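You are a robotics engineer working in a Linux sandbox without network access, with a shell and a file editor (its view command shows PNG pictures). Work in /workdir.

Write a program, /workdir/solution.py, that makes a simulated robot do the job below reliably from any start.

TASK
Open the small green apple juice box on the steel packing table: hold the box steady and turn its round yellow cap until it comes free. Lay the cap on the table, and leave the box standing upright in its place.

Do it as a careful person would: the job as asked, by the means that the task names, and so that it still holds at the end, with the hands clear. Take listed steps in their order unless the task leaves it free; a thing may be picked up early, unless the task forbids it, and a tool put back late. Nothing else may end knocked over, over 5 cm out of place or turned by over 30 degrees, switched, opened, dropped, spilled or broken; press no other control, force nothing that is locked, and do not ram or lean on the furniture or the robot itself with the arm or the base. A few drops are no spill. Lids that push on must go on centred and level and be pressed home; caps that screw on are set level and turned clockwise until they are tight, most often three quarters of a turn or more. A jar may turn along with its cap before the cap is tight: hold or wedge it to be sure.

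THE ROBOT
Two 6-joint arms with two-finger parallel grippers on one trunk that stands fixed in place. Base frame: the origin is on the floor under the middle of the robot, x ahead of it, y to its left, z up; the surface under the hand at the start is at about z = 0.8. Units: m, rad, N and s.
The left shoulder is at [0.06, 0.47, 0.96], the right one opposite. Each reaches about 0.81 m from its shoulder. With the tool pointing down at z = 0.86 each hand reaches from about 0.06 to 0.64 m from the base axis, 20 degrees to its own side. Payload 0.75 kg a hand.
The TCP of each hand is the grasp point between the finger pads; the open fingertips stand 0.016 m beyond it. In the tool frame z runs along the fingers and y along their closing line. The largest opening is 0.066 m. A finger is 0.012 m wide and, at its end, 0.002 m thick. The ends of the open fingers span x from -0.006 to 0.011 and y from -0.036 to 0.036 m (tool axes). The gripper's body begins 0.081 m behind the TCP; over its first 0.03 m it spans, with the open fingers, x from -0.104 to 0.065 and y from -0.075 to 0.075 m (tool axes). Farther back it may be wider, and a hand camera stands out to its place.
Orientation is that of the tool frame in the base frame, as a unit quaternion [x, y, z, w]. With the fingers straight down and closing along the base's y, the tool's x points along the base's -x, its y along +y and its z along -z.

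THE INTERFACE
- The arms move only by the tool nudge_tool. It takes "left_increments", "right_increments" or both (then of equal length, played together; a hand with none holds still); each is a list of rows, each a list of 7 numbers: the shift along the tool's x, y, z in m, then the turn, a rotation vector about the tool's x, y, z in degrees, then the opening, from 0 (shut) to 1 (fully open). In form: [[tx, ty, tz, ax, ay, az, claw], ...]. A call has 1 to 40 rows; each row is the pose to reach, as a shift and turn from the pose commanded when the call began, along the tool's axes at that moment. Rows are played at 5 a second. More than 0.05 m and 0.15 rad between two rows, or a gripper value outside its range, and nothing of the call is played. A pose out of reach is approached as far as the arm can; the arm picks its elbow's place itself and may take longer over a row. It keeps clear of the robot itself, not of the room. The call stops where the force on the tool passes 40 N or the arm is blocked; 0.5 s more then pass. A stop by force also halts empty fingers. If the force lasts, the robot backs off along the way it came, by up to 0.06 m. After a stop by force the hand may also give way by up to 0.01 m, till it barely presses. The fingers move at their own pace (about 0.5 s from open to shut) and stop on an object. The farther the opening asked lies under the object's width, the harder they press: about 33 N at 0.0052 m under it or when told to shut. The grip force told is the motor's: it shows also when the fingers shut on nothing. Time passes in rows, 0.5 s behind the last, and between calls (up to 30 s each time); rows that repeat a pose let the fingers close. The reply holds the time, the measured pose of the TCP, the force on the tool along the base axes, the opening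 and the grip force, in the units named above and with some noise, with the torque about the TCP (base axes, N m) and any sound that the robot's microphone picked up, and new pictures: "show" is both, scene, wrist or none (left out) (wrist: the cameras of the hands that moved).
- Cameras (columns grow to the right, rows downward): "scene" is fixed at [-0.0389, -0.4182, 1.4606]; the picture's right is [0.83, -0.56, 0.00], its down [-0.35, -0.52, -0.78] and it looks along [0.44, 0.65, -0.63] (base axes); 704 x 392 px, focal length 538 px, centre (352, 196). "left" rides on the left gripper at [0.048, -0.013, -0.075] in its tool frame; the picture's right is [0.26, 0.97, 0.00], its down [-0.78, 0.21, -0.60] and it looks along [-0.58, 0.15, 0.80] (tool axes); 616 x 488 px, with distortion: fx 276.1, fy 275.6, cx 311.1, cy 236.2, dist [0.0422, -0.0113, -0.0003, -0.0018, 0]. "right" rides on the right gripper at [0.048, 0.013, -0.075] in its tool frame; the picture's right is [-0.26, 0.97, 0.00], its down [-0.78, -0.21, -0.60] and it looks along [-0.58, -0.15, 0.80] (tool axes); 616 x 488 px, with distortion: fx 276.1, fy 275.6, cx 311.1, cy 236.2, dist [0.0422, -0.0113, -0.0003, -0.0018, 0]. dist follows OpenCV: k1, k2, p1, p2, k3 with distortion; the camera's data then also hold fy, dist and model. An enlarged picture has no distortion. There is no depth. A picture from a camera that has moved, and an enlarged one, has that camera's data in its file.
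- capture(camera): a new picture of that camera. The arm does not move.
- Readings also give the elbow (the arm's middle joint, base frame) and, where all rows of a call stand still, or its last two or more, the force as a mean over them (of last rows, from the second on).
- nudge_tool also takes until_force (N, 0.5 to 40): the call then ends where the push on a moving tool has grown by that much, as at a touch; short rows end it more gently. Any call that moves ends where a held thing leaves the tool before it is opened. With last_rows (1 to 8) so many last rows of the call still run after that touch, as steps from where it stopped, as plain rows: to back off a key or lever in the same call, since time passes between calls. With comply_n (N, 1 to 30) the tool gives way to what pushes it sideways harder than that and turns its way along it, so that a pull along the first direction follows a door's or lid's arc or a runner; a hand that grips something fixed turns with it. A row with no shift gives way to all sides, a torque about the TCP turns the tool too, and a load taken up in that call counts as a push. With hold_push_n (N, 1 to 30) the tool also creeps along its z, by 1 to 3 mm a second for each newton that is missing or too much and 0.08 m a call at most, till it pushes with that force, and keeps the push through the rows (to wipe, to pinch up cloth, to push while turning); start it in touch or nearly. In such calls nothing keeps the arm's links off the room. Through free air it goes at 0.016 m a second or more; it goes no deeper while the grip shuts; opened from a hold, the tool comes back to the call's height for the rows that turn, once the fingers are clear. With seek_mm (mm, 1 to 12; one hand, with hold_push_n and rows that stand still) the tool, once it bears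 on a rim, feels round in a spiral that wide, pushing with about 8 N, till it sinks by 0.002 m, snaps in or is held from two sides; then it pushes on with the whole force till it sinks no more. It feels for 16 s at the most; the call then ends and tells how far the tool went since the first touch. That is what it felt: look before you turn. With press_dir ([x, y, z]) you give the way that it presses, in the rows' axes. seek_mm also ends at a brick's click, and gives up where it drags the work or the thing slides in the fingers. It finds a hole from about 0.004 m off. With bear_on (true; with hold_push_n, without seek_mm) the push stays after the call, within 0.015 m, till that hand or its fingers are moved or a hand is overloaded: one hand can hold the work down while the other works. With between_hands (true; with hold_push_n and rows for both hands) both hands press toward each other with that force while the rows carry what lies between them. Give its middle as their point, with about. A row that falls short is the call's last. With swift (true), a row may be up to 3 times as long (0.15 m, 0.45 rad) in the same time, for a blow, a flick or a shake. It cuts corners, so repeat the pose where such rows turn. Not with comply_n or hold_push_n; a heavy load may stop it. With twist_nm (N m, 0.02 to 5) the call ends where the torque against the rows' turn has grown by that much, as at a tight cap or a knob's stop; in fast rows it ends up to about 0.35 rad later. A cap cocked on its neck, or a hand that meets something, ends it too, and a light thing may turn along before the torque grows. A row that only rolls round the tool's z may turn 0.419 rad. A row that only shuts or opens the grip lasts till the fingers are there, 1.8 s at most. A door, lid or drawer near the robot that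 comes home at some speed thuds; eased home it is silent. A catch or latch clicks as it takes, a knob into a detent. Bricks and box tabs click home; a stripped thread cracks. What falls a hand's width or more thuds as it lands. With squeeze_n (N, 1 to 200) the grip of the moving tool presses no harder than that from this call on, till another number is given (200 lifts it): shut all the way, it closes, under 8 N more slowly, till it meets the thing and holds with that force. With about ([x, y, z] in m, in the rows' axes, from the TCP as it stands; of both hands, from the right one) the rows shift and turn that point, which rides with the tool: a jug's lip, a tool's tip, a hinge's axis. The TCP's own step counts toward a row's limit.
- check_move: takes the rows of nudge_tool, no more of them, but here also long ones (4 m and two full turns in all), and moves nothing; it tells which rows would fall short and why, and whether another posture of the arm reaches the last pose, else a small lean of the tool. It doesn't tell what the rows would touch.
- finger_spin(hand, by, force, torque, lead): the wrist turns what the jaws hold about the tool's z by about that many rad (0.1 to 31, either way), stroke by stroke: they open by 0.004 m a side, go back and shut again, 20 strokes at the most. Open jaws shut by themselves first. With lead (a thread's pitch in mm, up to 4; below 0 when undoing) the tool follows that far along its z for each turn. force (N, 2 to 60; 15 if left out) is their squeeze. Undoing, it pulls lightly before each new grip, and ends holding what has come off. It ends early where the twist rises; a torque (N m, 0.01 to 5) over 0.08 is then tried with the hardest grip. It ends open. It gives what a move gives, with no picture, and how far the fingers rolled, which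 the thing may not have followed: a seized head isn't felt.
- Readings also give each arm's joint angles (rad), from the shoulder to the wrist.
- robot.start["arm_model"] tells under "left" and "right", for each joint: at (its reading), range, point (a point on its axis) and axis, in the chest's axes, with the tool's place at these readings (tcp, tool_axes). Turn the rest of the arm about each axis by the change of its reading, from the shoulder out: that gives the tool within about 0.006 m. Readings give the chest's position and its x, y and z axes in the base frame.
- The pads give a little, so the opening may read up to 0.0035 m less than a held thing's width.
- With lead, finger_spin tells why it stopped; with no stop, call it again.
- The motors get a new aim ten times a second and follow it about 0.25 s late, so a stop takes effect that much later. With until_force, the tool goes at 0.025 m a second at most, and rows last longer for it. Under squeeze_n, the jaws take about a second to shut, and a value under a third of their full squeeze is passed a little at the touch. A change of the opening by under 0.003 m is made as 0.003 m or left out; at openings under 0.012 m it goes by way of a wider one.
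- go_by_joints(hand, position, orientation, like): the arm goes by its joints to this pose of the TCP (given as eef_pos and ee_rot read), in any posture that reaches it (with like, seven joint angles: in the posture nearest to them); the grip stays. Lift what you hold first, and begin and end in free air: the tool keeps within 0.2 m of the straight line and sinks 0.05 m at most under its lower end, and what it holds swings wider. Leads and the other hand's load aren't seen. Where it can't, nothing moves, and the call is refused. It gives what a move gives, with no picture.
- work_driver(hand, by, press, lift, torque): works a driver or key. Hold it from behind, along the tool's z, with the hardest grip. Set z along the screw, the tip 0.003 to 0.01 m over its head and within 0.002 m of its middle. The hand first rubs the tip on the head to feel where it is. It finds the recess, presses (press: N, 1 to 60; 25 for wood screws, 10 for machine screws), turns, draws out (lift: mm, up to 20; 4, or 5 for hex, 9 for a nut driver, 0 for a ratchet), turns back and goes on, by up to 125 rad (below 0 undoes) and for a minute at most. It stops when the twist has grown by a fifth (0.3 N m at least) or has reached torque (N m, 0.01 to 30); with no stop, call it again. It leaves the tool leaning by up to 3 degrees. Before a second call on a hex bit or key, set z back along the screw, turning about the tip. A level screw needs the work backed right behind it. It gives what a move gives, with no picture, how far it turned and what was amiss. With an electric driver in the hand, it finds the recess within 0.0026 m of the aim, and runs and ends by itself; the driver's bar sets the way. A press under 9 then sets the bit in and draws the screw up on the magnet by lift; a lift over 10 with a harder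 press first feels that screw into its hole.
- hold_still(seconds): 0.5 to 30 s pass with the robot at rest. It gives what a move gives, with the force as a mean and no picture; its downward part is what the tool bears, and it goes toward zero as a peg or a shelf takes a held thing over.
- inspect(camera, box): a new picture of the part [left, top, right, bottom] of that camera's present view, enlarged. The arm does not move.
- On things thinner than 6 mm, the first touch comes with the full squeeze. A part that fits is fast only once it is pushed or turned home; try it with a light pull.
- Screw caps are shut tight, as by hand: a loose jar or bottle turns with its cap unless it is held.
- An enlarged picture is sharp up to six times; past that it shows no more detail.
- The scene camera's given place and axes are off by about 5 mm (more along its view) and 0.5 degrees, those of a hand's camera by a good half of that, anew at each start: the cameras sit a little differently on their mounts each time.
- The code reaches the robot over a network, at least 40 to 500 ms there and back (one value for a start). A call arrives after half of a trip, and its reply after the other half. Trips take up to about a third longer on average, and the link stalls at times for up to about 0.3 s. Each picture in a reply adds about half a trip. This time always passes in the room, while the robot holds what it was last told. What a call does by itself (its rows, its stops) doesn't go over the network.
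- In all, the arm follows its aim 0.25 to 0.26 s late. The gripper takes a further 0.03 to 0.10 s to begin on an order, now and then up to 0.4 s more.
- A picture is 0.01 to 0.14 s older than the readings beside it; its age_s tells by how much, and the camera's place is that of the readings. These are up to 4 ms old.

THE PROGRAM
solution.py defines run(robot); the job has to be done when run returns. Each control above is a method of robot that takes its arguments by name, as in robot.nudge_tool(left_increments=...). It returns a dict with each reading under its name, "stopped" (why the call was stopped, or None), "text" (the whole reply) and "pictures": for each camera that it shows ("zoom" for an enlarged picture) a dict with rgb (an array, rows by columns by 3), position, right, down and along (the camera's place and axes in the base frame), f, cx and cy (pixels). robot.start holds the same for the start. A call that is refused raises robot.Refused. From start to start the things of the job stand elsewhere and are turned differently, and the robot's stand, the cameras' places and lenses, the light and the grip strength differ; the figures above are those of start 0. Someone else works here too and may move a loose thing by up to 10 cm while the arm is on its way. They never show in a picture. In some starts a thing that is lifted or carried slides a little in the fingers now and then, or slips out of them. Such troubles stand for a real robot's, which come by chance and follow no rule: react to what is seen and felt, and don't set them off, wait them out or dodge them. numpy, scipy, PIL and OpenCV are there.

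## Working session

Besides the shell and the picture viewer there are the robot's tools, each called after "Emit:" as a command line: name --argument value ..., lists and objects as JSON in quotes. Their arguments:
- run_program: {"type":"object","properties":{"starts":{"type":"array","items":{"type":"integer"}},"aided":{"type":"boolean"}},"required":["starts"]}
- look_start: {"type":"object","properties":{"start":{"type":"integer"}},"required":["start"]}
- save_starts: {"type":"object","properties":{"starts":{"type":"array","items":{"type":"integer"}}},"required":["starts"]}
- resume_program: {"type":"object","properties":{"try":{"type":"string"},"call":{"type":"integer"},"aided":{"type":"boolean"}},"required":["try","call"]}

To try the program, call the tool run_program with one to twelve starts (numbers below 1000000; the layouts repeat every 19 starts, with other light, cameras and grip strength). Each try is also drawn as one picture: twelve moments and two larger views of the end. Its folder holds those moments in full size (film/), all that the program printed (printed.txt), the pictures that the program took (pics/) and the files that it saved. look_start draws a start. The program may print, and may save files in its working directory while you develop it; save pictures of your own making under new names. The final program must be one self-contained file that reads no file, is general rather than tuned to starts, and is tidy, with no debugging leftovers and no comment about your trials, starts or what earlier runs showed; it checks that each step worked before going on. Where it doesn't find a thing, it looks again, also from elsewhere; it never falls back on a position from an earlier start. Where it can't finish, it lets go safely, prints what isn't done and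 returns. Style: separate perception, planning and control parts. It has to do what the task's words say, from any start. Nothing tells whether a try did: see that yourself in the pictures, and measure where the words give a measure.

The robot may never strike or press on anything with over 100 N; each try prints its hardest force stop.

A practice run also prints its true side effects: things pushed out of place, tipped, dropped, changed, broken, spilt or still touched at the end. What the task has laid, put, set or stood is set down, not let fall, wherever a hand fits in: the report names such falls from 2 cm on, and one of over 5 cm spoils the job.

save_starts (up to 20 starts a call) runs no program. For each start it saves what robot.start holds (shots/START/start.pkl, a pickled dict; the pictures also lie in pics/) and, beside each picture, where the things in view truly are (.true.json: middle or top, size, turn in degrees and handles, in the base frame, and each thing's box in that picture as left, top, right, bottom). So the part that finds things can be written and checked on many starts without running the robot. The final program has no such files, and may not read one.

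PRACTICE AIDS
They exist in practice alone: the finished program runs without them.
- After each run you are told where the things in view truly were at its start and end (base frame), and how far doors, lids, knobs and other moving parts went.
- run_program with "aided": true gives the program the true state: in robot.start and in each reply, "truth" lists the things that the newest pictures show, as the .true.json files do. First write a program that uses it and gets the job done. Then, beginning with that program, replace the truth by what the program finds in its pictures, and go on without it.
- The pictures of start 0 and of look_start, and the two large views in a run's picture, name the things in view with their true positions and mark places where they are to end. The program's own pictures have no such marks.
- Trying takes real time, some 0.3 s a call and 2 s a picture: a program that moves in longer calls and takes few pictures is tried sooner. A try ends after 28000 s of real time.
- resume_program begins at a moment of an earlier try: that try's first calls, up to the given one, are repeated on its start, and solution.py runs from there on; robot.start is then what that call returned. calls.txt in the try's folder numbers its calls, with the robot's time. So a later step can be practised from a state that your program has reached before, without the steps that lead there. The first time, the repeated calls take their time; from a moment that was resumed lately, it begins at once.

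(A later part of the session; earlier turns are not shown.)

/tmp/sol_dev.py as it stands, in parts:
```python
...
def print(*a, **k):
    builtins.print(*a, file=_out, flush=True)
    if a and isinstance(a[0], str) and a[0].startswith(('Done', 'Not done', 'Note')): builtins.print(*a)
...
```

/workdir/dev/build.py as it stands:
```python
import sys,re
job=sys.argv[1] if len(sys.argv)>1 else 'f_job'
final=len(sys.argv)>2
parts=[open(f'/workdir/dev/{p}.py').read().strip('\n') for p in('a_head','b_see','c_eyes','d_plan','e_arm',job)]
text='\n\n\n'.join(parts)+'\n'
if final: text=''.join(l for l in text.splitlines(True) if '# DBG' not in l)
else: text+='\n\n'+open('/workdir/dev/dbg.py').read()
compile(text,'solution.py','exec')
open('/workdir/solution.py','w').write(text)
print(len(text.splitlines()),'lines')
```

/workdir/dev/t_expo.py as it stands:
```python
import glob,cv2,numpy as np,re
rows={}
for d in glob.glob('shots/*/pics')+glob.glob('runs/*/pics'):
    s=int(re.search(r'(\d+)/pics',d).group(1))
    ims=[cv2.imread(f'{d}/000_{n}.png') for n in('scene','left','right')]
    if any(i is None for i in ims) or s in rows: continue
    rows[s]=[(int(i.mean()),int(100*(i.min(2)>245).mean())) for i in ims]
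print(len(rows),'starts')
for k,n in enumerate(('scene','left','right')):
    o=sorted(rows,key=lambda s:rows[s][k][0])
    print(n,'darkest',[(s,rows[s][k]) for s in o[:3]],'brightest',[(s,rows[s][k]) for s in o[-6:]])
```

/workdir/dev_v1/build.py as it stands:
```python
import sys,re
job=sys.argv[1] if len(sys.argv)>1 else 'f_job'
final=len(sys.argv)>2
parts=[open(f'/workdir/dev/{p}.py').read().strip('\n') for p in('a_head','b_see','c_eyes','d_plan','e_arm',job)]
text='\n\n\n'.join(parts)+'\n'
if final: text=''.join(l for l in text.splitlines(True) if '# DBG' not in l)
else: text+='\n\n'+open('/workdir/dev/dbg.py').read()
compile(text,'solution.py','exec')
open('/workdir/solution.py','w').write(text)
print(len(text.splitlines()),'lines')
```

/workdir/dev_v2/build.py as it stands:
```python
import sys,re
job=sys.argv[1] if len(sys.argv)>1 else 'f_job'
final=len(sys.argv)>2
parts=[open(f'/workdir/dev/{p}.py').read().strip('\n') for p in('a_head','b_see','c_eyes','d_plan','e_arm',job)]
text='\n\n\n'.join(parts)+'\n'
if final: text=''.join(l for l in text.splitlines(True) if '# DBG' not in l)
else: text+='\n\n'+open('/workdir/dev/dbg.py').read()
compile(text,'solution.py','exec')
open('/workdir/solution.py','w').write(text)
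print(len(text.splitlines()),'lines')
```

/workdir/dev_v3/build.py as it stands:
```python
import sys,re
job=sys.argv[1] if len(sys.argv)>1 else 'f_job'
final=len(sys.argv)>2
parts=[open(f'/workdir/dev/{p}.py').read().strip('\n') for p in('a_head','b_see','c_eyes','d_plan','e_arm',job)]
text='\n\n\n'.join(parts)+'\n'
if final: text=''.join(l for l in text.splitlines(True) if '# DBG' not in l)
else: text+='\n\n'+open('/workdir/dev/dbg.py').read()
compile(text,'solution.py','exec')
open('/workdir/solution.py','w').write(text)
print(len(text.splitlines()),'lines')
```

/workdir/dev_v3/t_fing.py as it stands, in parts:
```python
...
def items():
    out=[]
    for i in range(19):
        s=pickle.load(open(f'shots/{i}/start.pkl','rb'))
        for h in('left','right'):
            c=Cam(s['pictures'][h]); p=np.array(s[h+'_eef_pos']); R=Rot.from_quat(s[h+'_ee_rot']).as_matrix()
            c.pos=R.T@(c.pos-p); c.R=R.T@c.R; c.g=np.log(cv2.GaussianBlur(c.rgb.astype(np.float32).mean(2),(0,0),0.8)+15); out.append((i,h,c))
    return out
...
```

Emit:
save_starts --starts '[600041,600042,600043,600044,600045,600046,600047,600048,600049,600050,600051,600052,600053,600054,600055,600056,600057,600058,600059,600060]'

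```text
shots/600041: start.pkl, pics/000_scene.true.json, pics/000_right.true.json, pics/000_left.true.json
shots/600042: start.pkl, pics/000_scene.true.json, pics/000_right.true.json, pics/000_left.true.json
shots/600043: start.pkl, pics/000_scene.true.json, pics/000_right.true.json, pics/000_left.true.json
shots/600044: start.pkl, pics/000_scene.true.json, pics/000_right.true.json, pics/000_left.true.json
shots/600045: start.pkl, pics/000_scene.true.json, pics/000_right.true.json, pics/000_left.true.json
shots/600046: start.pkl, pics/000_scene.true.json, pics/000_right.true.json, pics/000_left.true.json
shots/600047: start.pkl, pics/000_scene.true.json, pics/000_right.true.json, pics/000_left.true.json
shots/600048: start.pkl, pics/000_scene.true.json, pics/000_right.true.json, pics/000_left.true.json
shots/600049: start.pkl, pics/000_scene.true.json, pics/000_right.true.json, pics/000_left.true.json
shots/600050: start.pkl, pics/000_scene.true.json, pics/000_right.true.json, pics/000_left.true.json
shots/600051: start.pkl, pics/000_scene.true.json, pics/000_right.true.json, pics/000_left.true.json
shots/600052: start.pkl, pics/000_scene.true.json, pics/000_right.true.json, pics/000_left.true.json
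shots/600053: start.pkl, pics/000_scene.true.json, pics/000_right.true.json, pics/000_left.true.json
shots/600054: start.pkl, pics/000_scene.true.json, pics/000_right.true.json, pics/000_left.true.json
shots/600055: start.pkl, pics/000_scene.true.json, pics/000_right.true.json, pics/000_left.true.json
shots/600056: start.pkl, pics/000_scene.true.json, pics/000_right.true.json, pics/000_left.true.json
shots/600057: start.pkl, pics/000_scene.true.json, pics/000_right.true.json, pics/000_left.true.json
shots/600058: start.pkl, pics/000_scene.true.json, pics/000_right.true.json, pics/000_left.true.json
shots/600059: start.pkl, pics/000_scene.true.json, pics/000_right.true.json, pics/000_left.true.json
shots/600060: start.pkl, pics/000_scene.true.json, pics/000_right.true.json, pics/000_left.true.json
```

Emit:
save_starts --starts '[600061,600062,600063,600064,600065,600066,600067,600068,600069,600070,600071,600072,600073,600074,600075,600076,600077,600078,600079,600080]'

```text
shots/600061: start.pkl, pics/000_scene.true.json, pics/000_right.true.json, pics/000_left.true.json
shots/600062: start.pkl, pics/000_scene.true.json, pics/000_right.true.json, pics/000_left.true.json
shots/600063: start.pkl, pics/000_scene.true.json, pics/000_right.true.json, pics/000_left.true.json
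shots/600064: start.pkl, pics/000_scene.true.json, pics/000_right.true.json, pics/000_left.true.json
shots/600065: start.pkl, pics/000_scene.true.json, pics/000_right.true.json, pics/000_left.true.json
shots/600066: start.pkl, pics/000_scene.true.json, pics/000_right.true.json, pics/000_left.true.json
shots/600067: start.pkl, pics/000_scene.true.json, pics/000_right.true.json, pics/000_left.true.json
shots/600068: start.pkl, pics/000_scene.true.json, pics/000_right.true.json, pics/000_left.true.json
shots/600069: start.pkl, pics/000_scene.true.json, pics/000_right.true.json, pics/000_left.true.json
shots/600070: start.pkl, pics/000_scene.true.json, pics/000_right.true.json, pics/000_left.true.json
shots/600071: start.pkl, pics/000_scene.true.json, pics/000_right.true.json, pics/000_left.true.json
shots/600072: start.pkl, pics/000_scene.true.json, pics/000_right.true.json, pics/000_left.true.json
shots/600073: start.pkl, pics/000_scene.true.json, pics/000_right.true.json, pics/000_left.true.json
shots/600074: start.pkl, pics/000_scene.true.json, pics/000_right.true.json, pics/000_left.true.json
shots/600075: start.pkl, pics/000_scene.true.json, pics/000_right.true.json, pics/000_left.true.json
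shots/600076: start.pkl, pics/000_scene.true.json, pics/000_right.true.json, pics/000_left.true.json
shots/600077: start.pkl, pics/000_scene.true.json, pics/000_right.true.json, pics/000_left.true.json
shots/600078: start.pkl, pics/000_scene.true.json, pics/000_right.true.json, pics/000_left.true.json
shots/600079: start.pkl, pics/000_scene.true.json, pics/000_right.true.json, pics/000_left.true.json
shots/600080: start.pkl, pics/000_scene.true.json, pics/000_right.true.json, pics/000_left.true.json
```

Emit:
save_starts --starts '[600081,600082,600083,600084,600085,600086,600087,600088,600089,600090,600091,600092,600093,600094,600095,600096,600097,600098,600099,600100]'

```text
shots/600081: start.pkl, pics/000_scene.true.json, pics/000_right.true.json, pics/000_left.true.json
shots/600082: start.pkl, pics/000_scene.true.json, pics/000_right.true.json, pics/000_left.true.json
shots/600083: start.pkl, pics/000_scene.true.json, pics/000_right.true.json, pics/000_left.true.json
shots/600084: start.pkl, pics/000_scene.true.json, pics/000_right.true.json, pics/000_left.true.json
shots/600085: start.pkl, pics/000_scene.true.json, pics/000_right.true.json, pics/000_left.true.json
shots/600086: start.pkl, pics/000_scene.true.json, pics/000_right.true.json, pics/000_left.true.json
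shots/600087: start.pkl, pics/000_scene.true.json, pics/000_right.true.json, pics/000_left.true.json
shots/600088: start.pkl, pics/000_scene.true.json, pics/000_right.true.json, pics/000_left.true.json
shots/600089: start.pkl, pics/000_scene.true.json, pics/000_right.true.json, pics/000_left.true.json
shots/600090: start.pkl, pics/000_scene.true.json, pics/000_right.true.json, pics/000_left.true.json
shots/600091: start.pkl, pics/000_scene.true.json, pics/000_right.true.json, pics/000_left.true.json
shots/600092: start.pkl, pics/000_scene.true.json, pics/000_right.true.json, pics/000_left.true.json
shots/600093: start.pkl, pics/000_scene.true.json, pics/000_right.true.json, pics/000_left.true.json
shots/600094: start.pkl, pics/000_scene.true.json, pics/000_right.true.json, pics/000_left.true.json
shots/600095: start.pkl, pics/000_scene.true.json, pics/000_right.true.json, pics/000_left.true.json
shots/600096: start.pkl, pics/000_scene.true.json, pics/000_right.true.json, pics/000_left.true.json
shots/600097: start.pkl, pics/000_scene.true.json, pics/000_right.true.json, pics/000_left.true.json
shots/600098: start.pkl, pics/000_scene.true.json, pics/000_right.true.json, pics/000_left.true.json
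shots/600099: start.pkl, pics/000_scene.true.json, pics/000_right.true.json, pics/000_left.true.json
shots/600100: start.pkl, pics/000_scene.true.json, pics/000_right.true.json, pics/000_left.true.json
```

```bash
cd /workdir && python3 dev/t_expo.py 2>/dev/null; cat > solution.py <<'EOF'
import numpy as np
def run(robot):
    for c in ('left','right'):
        print(c,'start',robot.start['pictures'][c]['rgb'].mean(), 'capture',robot.capture(camera=c)['pictures'][c]['rgb'].mean(),'zoom',robot.inspect(camera=c,box=[200,20,400,180])['pictures']['zoom']['rgb'].mean())
    r=robot.nudge_tool(right_increments=[[0,0,0.01,0,0,0,1]],show='both'); print({k:p['rgb'].mean() for k,p in r['pictures'].items()})
EOF
```

```text
179 starts
scene darkest [(3, (92, 0)), (5014, (98, 0)), (600030, (101, 0))] brightest [(5004, (149, 2)), (600008, (150, 1)), (2019, (151, 1)), (112, (155, 11)), (2017, (157, 3)), (2015, (159, 8))]
left darkest [(600060, (90, 0)), (600061, (93, 0)), (600027, (93, 0))] brightest [(600010, (136, 12)), (600093, (137, 11)), (2022, (137, 5)), (101, (142, 10)), (5001, (148, 12)), (600067, (151, 17))]
right darkest [(112, (89, 0)), (3042, (95, 0)), (600043, (96, 0))] brightest [(68642, (148, 12)), (770013, (149, 10)), (600035, (150, 10)), (102, (161, 13)), (5004, (172, 24)), (250001, (243, 77))]
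```

Emit:
run_program --starts '[250001]' --aided true

```text
start 250001: the program ran to its end; ended at 1 s after 5 calls; force stops 0; side effects: none; picture: runs/037_start250001/film.png
truly, at the start (base frame, m): juice box middle [0.39, -0.03, 0.859], turned -54.0 degrees; lid middle [0.39, -0.03, 0.916], turned -54.0 degrees; rubber stamp middle [0.51, 0.17, 0.839], turned -90.0 degrees; packing slip middle [0.52, 0.07, 0.8], turned -90.0 degrees; void slip middle [0.51, -0.07, 0.8], its own corners [[0.468, -0.01, 0.8], [0.477, -0.135, 0.8], [0.552, -0.13, 0.8], [0.543, -0.005, 0.8]], 100% lying open; tare key middle [0.517, 0.27, 0.841], slid to -0.0 (shut 0.0, open 0.002); label roll middle [0.58, -0.05, 0.838], turned -90.0 degrees; print key middle [0.677, 0.055, 0.89], slid to -0.0 (shut 0.0, open 0.002); nut bag middle [0.6, -0.23, 0.815]; marker pen middle [0.472, 0.35, 0.809], turned -90.0 degrees; label printer middle [0.727, 0.09, 0.844], turned -90.0 degrees; printer lid middle [0.763, 0.09, 0.903], turned to -0.0 degrees (shut 0.0, open 100.0); ink pad middle [0.715, -0.085, 0.808], turned -90.0 degrees; parcel scale middle [0.638, 0.35, 0.826], turned -90.0 degrees
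truly, at the end (base frame, m): juice box middle [0.39, -0.03, 0.859], turned -54.0 degrees; lid middle [0.39, -0.03, 0.916], turned -54.0 degrees; rubber stamp middle [0.51, 0.17, 0.839], turned -90.0 degrees; packing slip middle [0.52, 0.07, 0.8], turned -90.0 degrees; void slip middle [0.51, -0.07, 0.8], its own corners [[0.468, -0.01, 0.8], [0.477, -0.135, 0.8], [0.552, -0.13, 0.8], [0.543, -0.005, 0.8]], 100% lying open; tare key middle [0.517, 0.27, 0.841], slid to -0.0 (shut 0.0, open 0.002); label roll middle [0.58, -0.05, 0.838], turned -90.0 degrees; nut bag middle [0.6, -0.23, 0.815]; print key middle [0.677, 0.055, 0.89], slid to -0.0 (shut 0.0, open 0.002); marker pen middle [0.472, 0.35, 0.809], turned -90.0 degrees; label printer middle [0.727, 0.09, 0.844], turned -90.0 degrees; printer lid middle [0.763, 0.09, 0.903], turned to -0.0 degrees (shut 0.0, open 100.0); ink pad middle [0.715, -0.085, 0.808], turned -90.0 degrees; parcel scale middle [0.638, 0.35, 0.826], turned -90.0 degrees
truly, parts that move: tare key slides from 0 (shut) to 2 (open) mm: -0 at the start, -0 to -0 on the way, -0 at the end; print key slides from 0 (shut) to 2 (open) mm: -0 at the start, -0 to -0 on the way, -0 at the end; printer lid turns from 0 (shut) to 100 (open) degrees: -0 at the start, -0 to -0 on the way, -0 at the end
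left start 93.25524381697538 capture 104.91398654282875 zoom 123.38388421687603
right start 243.11716587715563 capture 239.53050373465334 zoom 254.74767360371868
{'scene': np.float64(113.34774200873531), 'right': np.float64(239.71512734192038)}
```

```bash
cd /workdir && python3 dev/build.py f_job final
```

```text
1287 lines
```

```bash
cd /workdir && python3 dev/build.py
```

```text
1357 lines
```

Emit:
run_program --starts '[600001,600002,600003,600004,600005,600006,600007,600008,600009,600010,600011,600067]' --aided true

```text
start 600001: the program ran to its end; ended at 288 s after 306 calls; force stops 0; side effects: juice/cap is still touched; picture: runs/038_start600001/film.png
truly, at the start (base frame, m): juice box middle [0.319, -0.011, 0.859], turned -63.0 degrees; lid middle [0.319, -0.011, 0.916], turned -63.0 degrees; rubber stamp middle [0.51, 0.07, 0.839], turned -90.0 degrees; tare key middle [0.517, 0.17, 0.841], slid to -0.0 (shut 0.0, open 0.002); marker pen middle [0.472, 0.25, 0.809], turned -90.0 degrees; packing slip middle [0.52, -0.03, 0.8], turned -90.0 degrees; void slip middle [0.51, -0.17, 0.8], its own corners [[0.468, -0.11, 0.8], [0.477, -0.235, 0.8], [0.552, -0.23, 0.8], [0.543, -0.105, 0.8]], 100% lying open; label roll middle [0.58, -0.15, 0.838], turned -90.0 degrees
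truly, at the end (base frame, m): juice box middle [0.326, -0.013, 0.859], turned -63.0 degrees; lid middle [0.137, -0.235, 0.838], turned -3.0 degrees; rubber stamp middle [0.51, 0.07, 0.839], turned -90.0 degrees; tare key middle [0.517, 0.17, 0.841], slid to -0.0 (shut 0.0, open 0.002); marker pen middle [0.472, 0.25, 0.809], turned -90.0 degrees; packing slip middle [0.52, -0.03, 0.8], turned -90.0 degrees; void slip middle [0.51, -0.17, 0.8], its own corners [[0.468, -0.11, 0.8], [0.477, -0.235, 0.8], [0.552, -0.23, 0.8], [0.543, -0.105, 0.8]], 100% lying open; label roll middle [0.58, -0.15, 0.838], turned -90.0 degrees; print key middle [0.677, -0.045, 0.89], slid to -0.0 (shut 0.0, open 0.002)
truly, parts that move: tare key slides from 0 (shut) to 2 (open) mm: -0 at the start, -0 to -0 on the way, -0 at the end; print key slides from 0 (shut) to 2 (open) mm: -0 at the start, -0 to -0 on the way, -0 at the end; printer lid turns from 0 (shut) to 100 (open) degrees: -0 at the start, -0 to -0 on the way, -0 at the end; long parcel carton right flap turns from 90 (shut) to -10 (open) degrees: 0 at the start, 0 to 0 on the way, 0 at the end; long parcel carton front flap turns from 90 (shut) to -10 (open) degrees: -10 at the start, -10 to -10 on the way, -10 at the end; long parcel carton back flap turns from 90 (shut) to -10 (open) degrees: -7 at the start, -7 to -7 on the way, -7 at the end
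Not done: laying the cap on the table (repeated attempts failed).

start 600002: the program ran to its end; ended at 130 s after 95 calls; force stops 0; side effects: none; picture: runs/038_start600002/film.png
truly, at the start (base frame, m): juice box middle [0.339, -0.035, 0.859], turned -162.0 degrees; lid middle [0.339, -0.035, 0.916], turned -162.0 degrees; rubber stamp middle [0.56, 0.07, 0.839], turned -90.0 degrees; tare key middle [0.567, 0.17, 0.841], slid to -0.0 (shut 0.0, open 0.002); marker pen middle [0.522, 0.25, 0.809], turned -90.0 degrees; packing slip middle [0.57, -0.03, 0.8], turned -90.0 degrees; void slip middle [0.56, -0.17, 0.8], its own corners [[0.518, -0.11, 0.8], [0.527, -0.235, 0.8], [0.602, -0.23, 0.8], [0.593, -0.105, 0.8]], 100% lying open; label roll middle [0.63, -0.15, 0.838], turned -90.0 degrees; print key middle [0.727, -0.045, 0.89], slid to -0.0 (shut 0.0, open 0.002); parcel scale middle [0.688, 0.25, 0.826], turned -90.0 degrees
truly, at the end (base frame, m): juice box middle [0.343, -0.039, 0.859], turned -161.0 degrees; rubber stamp middle [0.56, 0.07, 0.839], turned -90.0 degrees; lid middle [0.353, -0.163, 0.805], turned 77.0 degrees; marker pen middle [0.522, 0.25, 0.809], turned -90.0 degrees; packing slip middle [0.57, -0.03, 0.8], turned -90.0 degrees; void slip middle [0.56, -0.17, 0.8], its own corners [[0.518, -0.11, 0.8], [0.527, -0.235, 0.8], [0.602, -0.23, 0.8], [0.593, -0.105, 0.8]], 100% lying open; label roll middle [0.63, -0.15, 0.838], turned -90.0 degrees; print key middle [0.727, -0.045, 0.89], slid to -0.0 (shut 0.0, open 0.002); parcel scale middle [0.688, 0.25, 0.826], turned -90.0 degrees
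truly, parts that move: tare key slides from 0 (shut) to 2 (open) mm: -0 at the start, -0 to -0 on the way, -0 at the end; print key slides from 0 (shut) to 2 (open) mm: -0 at the start, -0 to -0 on the way, -0 at the end
Done: the box stands open in its place and its cap lies on the table.

start 600003: the program ran to its end; ended at 101 s after 91 calls; force stops 0; side effects: none; picture: runs/038_start600003/film.png
truly, at the start (base frame, m): juice box middle [0.453, 0.08, 0.859], turned -12.0 degrees; lid middle [0.453, 0.08, 0.916], turned -12.0 degrees; void slip middle [0.51, -0.12, 0.8], its own corners [[0.468, -0.06, 0.8], [0.477, -0.185, 0.8], [0.552, -0.18, 0.8], [0.543, -0.055, 0.8]], 100% lying open; tare key middle [0.517, 0.22, 0.841], slid to -0.0 (shut 0.0, open 0.002); packing slip middle [0.52, 0.02, 0.8], turned -90.0 degrees; rubber stamp middle [0.51, 0.12, 0.839], turned -90.0 degrees; marker pen middle [0.472, 0.3, 0.809], turned -90.0 degrees; label roll middle [0.58, -0.1, 0.838], turned -90.0 degrees; print key middle [0.677, 0.005, 0.89], slid to -0.0 (shut 0.0, open 0.002)
truly, at the end (base frame, m): juice box middle [0.457, 0.08, 0.859], turned -14.0 degrees; lid middle [0.352, 0.222, 0.805], turned -14.0 degrees; void slip middle [0.51, -0.12, 0.8], its own corners [[0.468, -0.06, 0.8], [0.477, -0.185, 0.8], [0.552, -0.18, 0.8], [0.543, -0.055, 0.8]], 100% lying open; packing slip middle [0.52, 0.02, 0.8], turned -90.0 degrees; tare key middle [0.517, 0.22, 0.841], slid to -0.0 (shut 0.0, open 0.002); label roll middle [0.58, -0.1, 0.838], turned -90.0 degrees; rubber stamp middle [0.51, 0.12, 0.839], turned -90.0 degrees; marker pen middle [0.472, 0.3, 0.809], turned -90.0 degrees; print key middle [0.677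, 0.005, 0.89], slid to -0.0 (shut 0.0, open 0.002); nut bag middle [0.6, -0.28, 0.815]
truly, parts that move: tare key slides from 0 (shut) to 2 (open) mm: -0 at the start, -0 to -0 on the way, -0 at the end; print key slides from 0 (shut) to 2 (open) mm: -0 at the start, -0 to -0 on the way, -0 at the end; printer lid turns from 0 (shut) to 100 (open) degrees: -0 at the start, -0 to -0 on the way, -0 at the end; long parcel carton right flap turns from 90 (shut) to -10 (open) degrees: 0 at the start, 0 to 0 on the way, 0 at the end
Done: the box stands open in its place and its cap lies on the table.

start 600004: the program ran to its end; ended at 124 s after 96 calls; force stops 0; side effects: none; picture: runs/038_start600004/film.png
truly, at the start (base frame, m): juice box middle [0.424, 0.078, 0.859], turned -153.0 degrees; lid middle [0.424, 0.078, 0.916], turned -153.0 degrees; tare key middle [0.517, 0.27, 0.841], slid to -0.0 (shut 0.0, open 0.002); void slip middle [0.51, -0.07, 0.8], its own corners [[0.468, -0.01, 0.8], [0.477, -0.135, 0.8], [0.552, -0.13, 0.8], [0.543, -0.005, 0.8]], 100% lying open; marker pen middle [0.472, 0.35, 0.809], turned -90.0 degrees; rubber stamp middle [0.51, 0.17, 0.839], turned -90.0 degrees; label roll middle [0.58, -0.05, 0.838], turned -90.0 degrees; packing slip middle [0.52, 0.07, 0.8], turned -90.0 degrees; nut bag middle [0.6, -0.23, 0.815]; parcel scale middle [0.638, 0.35, 0.826], turned -90.0 degrees; print key middle [0.677, 0.055, 0.89], slid to -0.0 (shut 0.0, open 0.002); ink pad middle [0.715, -0.085, 0.808], turned -90.0 degrees; label printer middle [0.727, 0.09, 0.844], turned -90.0 degrees
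truly, at the end (base frame, m): juice box middle [0.425, 0.086, 0.859], turned -151.0 degrees; tare key middle [0.517, 0.27, 0.841], slid to -0.0 (shut 0.0, open 0.002); lid middle [0.391, 0.216, 0.805], turned -99.0 degrees; void slip middle [0.51, -0.07, 0.8], its own corners [[0.468, -0.01, 0.8], [0.477, -0.135, 0.8], [0.552, -0.13, 0.8], [0.543, -0.005, 0.8]], 100% lying open; marker pen middle [0.472, 0.35, 0.809], turned -90.0 degrees; rubber stamp middle [0.51, 0.17, 0.839], turned -90.0 degrees; label roll middle [0.58, -0.05, 0.838], turned -90.0 degrees; packing slip middle [0.52, 0.07, 0.8], turned -90.0 degrees; nut bag middle [0.6, -0.23, 0.815]; parcel scale middle [0.638, 0.35, 0.826], turned -90.0 degrees; print key middle [0.677, 0.055, 0.89], slid to -0.0 (shut 0.0, open 0.002); ink pad middle [0.715, -0.085, 0.808], turned -90.0 degrees
truly, parts that move: tare key slides from 0 (shut) to 2 (open) mm: -0 at the start, -0 to -0 on the way, -0 at the end; print key slides from 0 (shut) to 2 (open) mm: -0 at the start, -0 to -0 on the way, -0 at the end; printer lid turns from 0 (shut) to 100 (open) degrees: -0 at the start, -0 to -0 on the way, -0 at the end
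Done: the box stands open in its place and its cap lies on the table.

start 600005: the program ran to its end; ended at 108 s after 92 calls; force stops 0; side effects: none; picture: runs/038_start600005/film.png
truly, at the start (base frame, m): juice box middle [0.35, 0.116, 0.859], turned -170.0 degrees; lid middle [0.35, 0.116, 0.916], turned -170.0 degrees; packing slip middle [0.52, 0.02, 0.8], turned -90.0 degrees; rubber stamp middle [0.51, 0.12, 0.839], turned -90.0 degrees; void slip middle [0.51, -0.12, 0.8], its own corners [[0.468, -0.06, 0.8], [0.477, -0.185, 0.8], [0.552, -0.18, 0.8], [0.543, -0.055, 0.8]], 100% lying open; label roll middle [0.58, -0.1, 0.838], turned -90.0 degrees; tare key middle [0.517, 0.22, 0.841], slid to -0.0 (shut 0.0, open 0.002); marker pen middle [0.472, 0.3, 0.809], turned -90.0 degrees; print key middle [0.677, 0.005, 0.89], slid to -0.0 (shut 0.0, open 0.002)
truly, at the end (base frame, m): juice box middle [0.347, 0.122, 0.859], turned -164.0 degrees; packing slip middle [0.52, 0.02, 0.8], turned -90.0 degrees; rubber stamp middle [0.51, 0.12, 0.839], turned -90.0 degrees; void slip middle [0.51, -0.12, 0.8], its own corners [[0.468, -0.06, 0.8], [0.477, -0.185, 0.8], [0.552, -0.18, 0.8], [0.543, -0.055, 0.8]], 100% lying open; label roll middle [0.58, -0.1, 0.838], turned -90.0 degrees; lid middle [0.348, 0.265, 0.805], turned -110.0 degrees; tare key middle [0.517, 0.22, 0.841], slid to -0.0 (shut 0.0, open 0.002); print key middle [0.677, 0.005, 0.89], slid to -0.0 (shut 0.0, open 0.002); marker pen middle [0.472, 0.3, 0.809], turned -90.0 degrees; nut bag middle [0.6, -0.28, 0.815]
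truly, parts that move: tare key slides from 0 (shut) to 2 (open) mm: -0 at the start, -0 to -0 on the way, -0 at the end; print key slides from 0 (shut) to 2 (open) mm: -0 at the start, -0 to -0 on the way, -0 at the end; printer lid turns from 0 (shut) to 100 (open) degrees: -0 at the start, -0 to -0 on the way, -0 at the end; long parcel carton right flap turns from 90 (shut) to -10 (open) degrees: 0 at the start, 0 to 0 on the way, 0 at the end
Done: the box stands open in its place and its cap lies on the table.

start 600006: the program ran to its end; ended at 97 s after 84 calls; force stops 0; side effects: none; picture: runs/038_start600006/film.png
truly, at the start (base frame, m): juice box middle [0.398, 0.092, 0.859], turned -99.0 degrees; lid middle [0.398, 0.092, 0.916], turned -99.0 degrees; marker pen middle [0.472, 0.3, 0.809], turned -90.0 degrees; tare key middle [0.517, 0.22, 0.841], slid to -0.0 (shut 0.0, open 0.002); packing slip middle [0.52, 0.02, 0.8], turned -90.0 degrees; void slip middle [0.51, -0.12, 0.8], its own corners [[0.468, -0.06, 0.8], [0.477, -0.185, 0.8], [0.552, -0.18, 0.8], [0.543, -0.055, 0.8]], 100% lying open; rubber stamp middle [0.51, 0.12, 0.839], turned -90.0 degrees; label roll middle [0.58, -0.1, 0.838], turned -90.0 degrees; parcel scale middle [0.638, 0.3, 0.826], turned -90.0 degrees; print key middle [0.677, 0.005, 0.89], slid to -0.0 (shut 0.0, open 0.002); nut bag middle [0.6, -0.28, 0.815]; long parcel carton middle [0.39, 0.749, 0.901], turned -85.0 degrees; label printer middle [0.727, 0.04, 0.844], turned -90.0 degrees; ink pad middle [0.715, -0.135, 0.808], turned -90.0 degrees; lid middle [0.86, 0.335, 0.916], turned -86.0 degrees; printer lid middle [0.763, 0.04, 0.903], turned to -0.0 degrees (shut 0.0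, open 100.0)
truly, at the end (base frame, m): juice box middle [0.399, 0.095, 0.859], turned -95.0 degrees; marker pen middle [0.472, 0.3, 0.809], turned -90.0 degrees; tare key middle [0.517, 0.22, 0.841], slid to -0.0 (shut 0.0, open 0.002); packing slip middle [0.52, 0.02, 0.8], turned -90.0 degrees; void slip middle [0.51, -0.12, 0.8], its own corners [[0.468, -0.06, 0.8], [0.477, -0.185, 0.8], [0.552, -0.18, 0.8], [0.543, -0.055, 0.8]], 100% lying open; rubber stamp middle [0.51, 0.12, 0.839], turned -90.0 degrees; label roll middle [0.58, -0.1, 0.838], turned -90.0 degrees; parcel scale middle [0.638, 0.3, 0.826], turned -90.0 degrees; lid middle [0.348, 0.205, 0.805], turned -84.0 degrees; print key middle [0.677, 0.005, 0.89], slid to -0.0 (shut 0.0, open 0.002); nut bag middle [0.6, -0.28, 0.815]; label printer middle [0.727, 0.04, 0.844], turned -90.0 degrees; ink pad middle [0.715, -0.135, 0.808], turned -90.0 degrees; printer lid middle [0.763, 0.04, 0.903], turned to -0.0 degrees (shut 0.0, open 100.0); lid middle [0.86, 0.27, 0.916], turned -82.0 degrees; label roll middle [0.762, 0.04, 0.847], turned -90.0 degrees
truly, parts that move: tare key slides from 0 (shut) to 2 (open) mm: -0 at the start, -0 to -0 on the way, -0 at the end; print key slides from 0 (shut) to 2 (open) mm: -0 at the start, -0 to -0 on the way, -0 at the end; printer lid turns from 0 (shut) to 100 (open) degrees: -0 at the start, -0 to -0 on the way, -0 at the end; long parcel carton right flap turns from 90 (shut) to -10 (open) degrees: 0 at the start, 0 to 0 on the way, 0 at the end; long parcel carton back flap turns from 90 (shut) to -10 (open) degrees: -7 at the start, -7 to -7 on the way, -7 at the end; custard puff case right flap turns from 90 (shut) to -10 (open) degrees: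 -8 at the start, -8 to -8 on the way, -8 at the end
Done: the box stands open in its place and its cap lies on the table.

start 600007: the program ran to its end; ended at 132 s after 88 calls; force stops 0; side effects: none; picture: runs/038_start600007/film.png
truly, at the start (base frame, m): juice box middle [0.24, 0.132, 0.859], turned 85.0 degrees; tape gun roll middle [0.575, -0.54, 0.888], turned to -0.0 degrees (shut 0.0, open 360.0); tape gun roller middle [0.518, -0.54, 0.812], turned to 0.0 degrees (shut 0.0, open 360.0); tape gun middle [0.616, -0.54, 0.85], turned 0.0 degrees; long parcel carton right flap middle [0.397, 0.711, 1.049], turned to 0.0 degrees (shut 90.0, open -10.0); marker pen middle [0.472, 0.35, 0.809], turned -90.0 degrees; lid middle [0.24, 0.132, 0.916], turned 85.0 degrees; tare key middle [0.517, 0.27, 0.841], slid to -0.0 (shut 0.0, open 0.002); nut bag middle [0.6, -0.23, 0.815]; sealer timer dial middle [0.731, -0.435, 0.813], turned to 30.0 degrees (shut -90.0, open 90.0); rubber stamp middle [0.51, 0.17, 0.839], turned -90.0 degrees; parcel scale middle [0.638, 0.35, 0.826], turned -90.0 degrees; sealer arm middle [0.78, -0.328, 0.917], turned to -22.0 degrees (shut -22.0, open 1.0); bag sealer middle [0.782, -0.37, 0.841], turned -90.0 degrees
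truly, at the end (base frame, m): juice box middle [0.241, 0.139, 0.859], turned 92.0 degrees; tape gun roll middle [0.575, -0.54, 0.888], turned to -0.0 degrees (shut 0.0, open 360.0); tape gun roller middle [0.518, -0.54, 0.812], turned to 0.0 degrees (shut 0.0, open 360.0); tape gun middle [0.616, -0.54, 0.85], turned 0.0 degrees; lid middle [0.352, 0.271, 0.805], turned 92.0 degrees; marker pen middle [0.472, 0.35, 0.809], turned -90.0 degrees; tare key middle [0.517, 0.27, 0.841], slid to -0.0 (shut 0.0, open 0.002); nut bag middle [0.6, -0.23, 0.815]; sealer timer dial middle [0.731, -0.435, 0.813], turned to 30.0 degrees (shut -90.0, open 90.0); rubber stamp middle [0.51, 0.17, 0.839], turned -90.0 degrees; sealer arm middle [0.78, -0.328, 0.917], turned to -22.0 degrees (shut -22.0, open 1.0); parcel scale middle [0.638, 0.35, 0.826], turned -90.0 degrees; bag sealer middle [0.782, -0.37, 0.841], turned -90.0 degrees
truly, parts that move: tape gun roll turns from 0 (shut) to 360 (open) degrees: -0 at the start, -0 to -0 on the way, -0 at the end; tape gun roller turns from 0 (shut) to 360 (open) degrees: 0 at the start, 0 to 0 on the way, 0 at the end; long parcel carton right flap turns from 90 (shut) to -10 (open) degrees: 0 at the start, 0 to 0 on the way, 0 at the end; tare key slides from 0 (shut) to 2 (open) mm: -0 at the start, -0 to -0 on the way, -0 at the end; sealer timer dial turns from -90 (shut) to 90 (open) degrees: 30 at the start, 30 to 30 on the way, 30 at the end; sealer arm turns from -22 (shut) to 1 (open) degrees: -22 at the start, -22 to -22 on the way, -22 at the end; long parcel carton front flap turns from 90 (shut) to -10 (open) degrees: -10 at the start, -10 to -10 on the way, -10 at the end; print key slides from 0 (shut) to 2 (open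) mm: -0 at the start, -0 to -0 on the way, -0 at the end
Done: the box stands open in its place and its cap lies on the table.

start 600008: the program ran to its end; ended at 104 s after 88 calls; force stops 0; side effects: none; picture: runs/038_start600008/film.png
truly, at the start (base frame, m): juice box middle [0.382, -0.19, 0.859], turned -42.0 degrees; lid middle [0.382, -0.19, 0.916], turned -42.0 degrees; rubber stamp middle [0.51, 0.07, 0.839], turned -90.0 degrees; packing slip middle [0.52, -0.03, 0.8], turned -90.0 degrees; tare key middle [0.517, 0.17, 0.841], slid to -0.0 (shut 0.0, open 0.002); void slip middle [0.51, -0.17, 0.8], its own corners [[0.468, -0.11, 0.8], [0.477, -0.235, 0.8], [0.552, -0.23, 0.8], [0.543, -0.105, 0.8]], 100% lying open; marker pen middle [0.472, 0.25, 0.809], turned -90.0 degrees; label roll middle [0.58, -0.15, 0.838], turned -90.0 degrees; tape gun roll middle [0.575, -0.64, 0.888], turned to -0.0 degrees (shut 0.0, open 360.0); tape gun roller middle [0.518, -0.64, 0.812], turned to 0.0 degrees (shut 0.0, open 360.0); print key middle [0.677, -0.045, 0.89], slid to -0.0 (shut 0.0, open 0.002); nut bag middle [0.6, -0.33, 0.815]
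truly, at the end (base frame, m): juice box middle [0.385, -0.194, 0.859], turned -45.0 degrees; rubber stamp middle [0.51, 0.07, 0.839], turned -90.0 degrees; packing slip middle [0.52, -0.03, 0.8], turned -90.0 degrees; tare key middle [0.517, 0.17, 0.841], slid to -0.0 (shut 0.0, open 0.002); lid middle [0.348, -0.331, 0.805], turned 141.0 degrees; void slip middle [0.51, -0.17, 0.8], its own corners [[0.468, -0.11, 0.8], [0.477, -0.235, 0.8], [0.552, -0.23, 0.8], [0.543, -0.105, 0.8]], 100% lying open; marker pen middle [0.472, 0.25, 0.809], turned -90.0 degrees; label roll middle [0.58, -0.15, 0.838], turned -90.0 degrees; tape gun roll middle [0.575, -0.64, 0.888], turned to -0.0 degrees (shut 0.0, open 360.0); print key middle [0.677, -0.045, 0.89], slid to -0.0 (shut 0.0, open 0.002); tape gun roller middle [0.518, -0.64, 0.812], turned to 0.0 degrees (shut 0.0, open 360.0); nut bag middle [0.6, -0.33, 0.815]
truly, parts that move: tare key slides from 0 (shut) to 2 (open) mm: -0 at the start, -0 to -0 on the way, -0 at the end; tape gun roll turns from 0 (shut) to 360 (open) degrees: -0 at the start, -0 to -0 on the way, -0 at the end; tape gun roller turns from 0 (shut) to 360 (open) degrees: 0 at the start, 0 to 0 on the way, 0 at the end; print key slides from 0 (shut) to 2 (open) mm: -0 at the start, -0 to -0 on the way, -0 at the end; printer lid turns from 0 (shut) to 100 (open) degrees: -0 at the start, -0 to -0 on the way, -0 at the end; sealer arm turns from -22 (shut) to 1 (open) degrees: -22 at the start, -22 to -22 on the way, -22 at the end
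Done: the box stands open in its place and its cap lies on the table.

start 600009: the program ran to its end; ended at 108 s after 91 calls; force stops 0; side effects: none; picture: runs/038_start600009/film.png
truly, at the start (base frame, m): juice box middle [0.241, 0.058, 0.859], turned 73.0 degrees; lid middle [0.241, 0.058, 0.916], turned 73.0 degrees; void slip middle [0.51, -0.07, 0.8], its own corners [[0.468, -0.01, 0.8], [0.477, -0.135, 0.8], [0.552, -0.13, 0.8], [0.543, -0.005, 0.8]], 100% lying open; label roll middle [0.58, -0.05, 0.838], turned -90.0 degrees; tare key middle [0.517, 0.27, 0.841], slid to -0.0 (shut 0.0, open 0.002); packing slip middle [0.52, 0.07, 0.8], turned -90.0 degrees; rubber stamp middle [0.51, 0.17, 0.839], turned -90.0 degrees; marker pen middle [0.472, 0.35, 0.809], turned -90.0 degrees; nut bag middle [0.6, -0.23, 0.815]; print key middle [0.677, 0.055, 0.89], slid to -0.0 (shut 0.0, open 0.002)
truly, at the end (base frame, m): juice box middle [0.243, 0.061, 0.859], turned 78.0 degrees; lid middle [0.354, 0.201, 0.805], turned 79.0 degrees; void slip middle [0.51, -0.07, 0.8], its own corners [[0.468, -0.01, 0.8], [0.477, -0.135, 0.8], [0.552, -0.13, 0.8], [0.543, -0.005, 0.8]], 100% lying open; label roll middle [0.58, -0.05, 0.838], turned -90.0 degrees; packing slip middle [0.52, 0.07, 0.8], turned -90.0 degrees; tare key middle [0.517, 0.27, 0.841], slid to -0.0 (shut 0.0, open 0.002); rubber stamp middle [0.51, 0.17, 0.839], turned -90.0 degrees; marker pen middle [0.472, 0.35, 0.809], turned -90.0 degrees; nut bag middle [0.6, -0.23, 0.815]; print key middle [0.677, 0.055, 0.89], slid to -0.0 (shut 0.0, open 0.002)
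truly, parts that move: tare key slides from 0 (shut) to 2 (open) mm: -0 at the start, -0 to -0 on the way, -0 at the end; print key slides from 0 (shut) to 2 (open) mm: -0 at the start, -0 to -0 on the way, -0 at the end; printer lid turns from 0 (shut) to 100 (open) degrees: -0 at the start, -0 to -0 on the way, -0 at the end
Done: the box stands open in its place and its cap lies on the table.

start 600010: the program ran to its end; ended at 106 s after 99 calls; force stops 0; side effects: none; picture: runs/038_start600010/film.png
truly, at the start (base frame, m): juice box middle [0.371, -0.053, 0.859], turned 110.0 degrees; lid middle [0.371, -0.053, 0.916], turned 110.0 degrees; rubber stamp middle [0.51, 0.17, 0.839], turned -90.0 degrees; packing slip middle [0.52, 0.07, 0.8], turned -90.0 degrees; tare key middle [0.517, 0.27, 0.841], slid to -0.0 (shut 0.0, open 0.002); void slip middle [0.51, -0.07, 0.8], its own corners [[0.468, -0.01, 0.8], [0.477, -0.135, 0.8], [0.552, -0.13, 0.8], [0.543, -0.005, 0.8]], 100% lying open; nut bag middle [0.6, -0.23, 0.815]; marker pen middle [0.472, 0.35, 0.809], turned -90.0 degrees; label roll middle [0.58, -0.05, 0.838], turned -90.0 degrees; print key middle [0.677, 0.055, 0.89], slid to -0.0 (shut 0.0, open 0.002); label printer middle [0.727, 0.09, 0.844], turned -90.0 degrees; tape gun roll middle [0.575, -0.54, 0.888], turned to -0.0 degrees (shut 0.0, open 360.0); parcel scale middle [0.638, 0.35, 0.826], turned -90.0 degrees; tape gun roller middle [0.518, -0.54, 0.812], turned to 0.0 degrees (shut 0.0, open 360.0); ink pad middle [0.715, -0.085, 0.808], turned -90.0 degrees; printer lid middle [0.763, 0.09, 0.903], turned to -0.0 degrees (shut 0.0, open 100.0)
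truly, at the end (base frame, m): juice box middle [0.376, -0.056, 0.859], turned 109.0 degrees; lid middle [0.355, -0.21, 0.805], turned -35.0 degrees; rubber stamp middle [0.51, 0.17, 0.839], turned -90.0 degrees; tare key middle [0.517, 0.27, 0.841], slid to -0.0 (shut 0.0, open 0.002); packing slip middle [0.52, 0.07, 0.8], turned -90.0 degrees; void slip middle [0.51, -0.07, 0.8], its own corners [[0.468, -0.01, 0.8], [0.477, -0.135, 0.8], [0.552, -0.13, 0.8], [0.543, -0.005, 0.8]], 100% lying open; marker pen middle [0.472, 0.35, 0.809], turned -90.0 degrees; nut bag middle [0.6, -0.23, 0.815]; label roll middle [0.58, -0.05, 0.838], turned -90.0 degrees; print key middle [0.677, 0.055, 0.89], slid to -0.0 (shut 0.0, open 0.002); label printer middle [0.727, 0.09, 0.844], turned -90.0 degrees; parcel scale middle [0.638, 0.35, 0.826], turned -90.0 degrees; tape gun roll middle [0.575, -0.54, 0.888], turned to -0.0 degrees (shut 0.0, open 360.0); tape gun roller middle [0.518, -0.54, 0.812], turned to 0.0 degrees (shut 0.0, open 360.0); ink pad middle [0.715, -0.085, 0.808], turned -90.0 degrees; printer lid middle [0.763, 0.09, 0.903], turned to -0.0 degrees (shut 0.0, open 100.0)
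truly, parts that move: tare key slides from 0 (shut) to 2 (open) mm: -0 at the start, -0 to -0 on the way, -0 at the end; print key slides from 0 (shut) to 2 (open) mm: -0 at the start, -0 to -0 on the way, -0 at the end; tape gun roll turns from 0 (shut) to 360 (open) degrees: -0 at the start, -0 to -0 on the way, -0 at the end; tape gun roller turns from 0 (shut) to 360 (open) degrees: 0 at the start, 0 to 0 on the way, 0 at the end; printer lid turns from 0 (shut) to 100 (open) degrees: -0 at the start, -0 to -0 on the way, -0 at the end; sealer timer dial turns from -90 (shut) to 90 (open) degrees: 30 at the start, 30 to 30 on the way, 30 at the end; sealer arm turns from -22 (shut) to 1 (open) degrees: -22 at the start, -22 to -22 on the way, -22 at the end
Done: the box stands open in its place and its cap lies on the table.

start 600011: the program ran to its end; ended at 99 s after 91 calls; force stops 0; side effects: none; picture: runs/038_start600011/film.png
truly, at the start (base frame, m): juice box middle [0.424, 0.099, 0.859], turned -35.0 degrees; lid middle [0.424, 0.099, 0.916], turned -35.0 degrees; void slip middle [0.56, -0.12, 0.8], its own corners [[0.518, -0.06, 0.8], [0.527, -0.185, 0.8], [0.602, -0.18, 0.8], [0.593, -0.055, 0.8]], 100% lying open; tare key middle [0.567, 0.22, 0.841], slid to -0.0 (shut 0.0, open 0.002); packing slip middle [0.57, 0.02, 0.8], turned -90.0 degrees; marker pen middle [0.522, 0.3, 0.809], turned -90.0 degrees; label roll middle [0.63, -0.1, 0.838], turned -90.0 degrees; rubber stamp middle [0.56, 0.12, 0.839], turned -90.0 degrees; print key middle [0.727, 0.005, 0.89], slid to -0.0 (shut 0.0, open 0.002); nut bag middle [0.65, -0.28, 0.815]; parcel scale middle [0.688, 0.3, 0.826], turned -90.0 degrees;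 long parcel carton right flap middle [0.447, 0.661, 1.049], turned to 0.0 degrees (shut 90.0, open -10.0)
truly, at the end (base frame, m): juice box middle [0.428, 0.101, 0.859], turned -37.0 degrees; lid middle [0.35, 0.243, 0.805], turned 4.0 degrees; void slip middle [0.56, -0.12, 0.8], its own corners [[0.518, -0.06, 0.8], [0.527, -0.185, 0.8], [0.602, -0.18, 0.8], [0.593, -0.055, 0.8]], 100% lying open; packing slip middle [0.57, 0.02, 0.8], turned -90.0 degrees; tare key middle [0.567, 0.22, 0.841], slid to -0.0 (shut 0.0, open 0.002); marker pen middle [0.522, 0.3, 0.809], turned -90.0 degrees; label roll middle [0.63, -0.1, 0.838], turned -90.0 degrees; rubber stamp middle [0.56, 0.12, 0.839], turned -90.0 degrees; print key middle [0.727, 0.005, 0.89], slid to -0.0 (shut 0.0, open 0.002); nut bag middle [0.65, -0.28, 0.815]; parcel scale middle [0.688, 0.3, 0.826], turned -90.0 degrees; long parcel carton right flap middle [0.447, 0.661, 1.049], turned to 0.0 degrees (shut 90.0, open -10.0)
truly, parts that move: tare key slides from 0 (shut) to 2 (open) mm: -0 at the start, -0 to -0 on the way, -0 at the end; print key slides from 0 (shut) to 2 (open) mm: -0 at the start, -0 to -0 on the way, -0 at the end; long parcel carton right flap turns from 90 (shut) to -10 (open) degrees: 0 at the start, 0 to 0 on the way, 0 at the end; printer lid turns from 0 (shut) to 100 (open) degrees: -0 at the start, -0 to -0 on the way, -0 at the end
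Done: the box stands open in its place and its cap lies on the table.

start 600067: the program ran to its end; ended at 131 s after 86 calls; force stops 0; side effects: none; picture: runs/038_start600067/film.png
truly, at the start (base frame, m): juice box middle [0.371, -0.053, 0.859], turned 110.0 degrees; lid middle [0.371, -0.053, 0.916], turned 110.0 degrees; rubber stamp middle [0.51, 0.17, 0.839], turned -90.0 degrees; packing slip middle [0.52, 0.07, 0.8], turned -90.0 degrees; tare key middle [0.517, 0.27, 0.841], slid to -0.0 (shut 0.0, open 0.002); void slip middle [0.51, -0.07, 0.8], its own corners [[0.468, -0.01, 0.8], [0.477, -0.135, 0.8], [0.552, -0.13, 0.8], [0.543, -0.005, 0.8]], 100% lying open; label roll middle [0.58, -0.05, 0.838], turned -90.0 degrees; print key middle [0.677, 0.055, 0.89], slid to -0.0 (shut 0.0, open 0.002); nut bag middle [0.6, -0.23, 0.815]; label printer middle [0.727, 0.09, 0.844], turned -90.0 degrees; parcel scale middle [0.638, 0.35, 0.826], turned -90.0 degrees; printer lid middle [0.763, 0.09, 0.903], turned to -0.0 degrees (shut 0.0, open 100.0)
truly, at the end (base frame, m): juice box middle [0.375, -0.057, 0.859], turned 107.0 degrees; rubber stamp middle [0.51, 0.17, 0.839], turned -90.0 degrees; packing slip middle [0.52, 0.07, 0.8], turned -90.0 degrees; lid middle [0.348, -0.197, 0.805], turned -18.0 degrees; void slip middle [0.51, -0.07, 0.8], its own corners [[0.468, -0.01, 0.8], [0.477, -0.135, 0.8], [0.552, -0.13, 0.8], [0.543, -0.005, 0.8]], 100% lying open; label roll middle [0.58, -0.05, 0.838], turned -90.0 degrees; nut bag middle [0.6, -0.23, 0.815]; label printer middle [0.727, 0.09, 0.844], turned -90.0 degrees; parcel scale middle [0.638, 0.35, 0.826], turned -90.0 degrees; printer lid middle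 [0.763, 0.09, 0.903], turned to -0.0 degrees (shut 0.0, open 100.0)
truly, parts that move: tare key slides from 0 (shut) to 2 (open) mm: -0 at the start, -0 to -0 on the way, -0 at the end; print key slides from 0 (shut) to 2 (open) mm: -0 at the start, -0 to -0 on the way, -0 at the end; printer lid turns from 0 (shut) to 100 (open) degrees: -0 at the start, -0 to -0 on the way, -0 at the end
Done: the box stands open in its place and its cap lies on the table.
```

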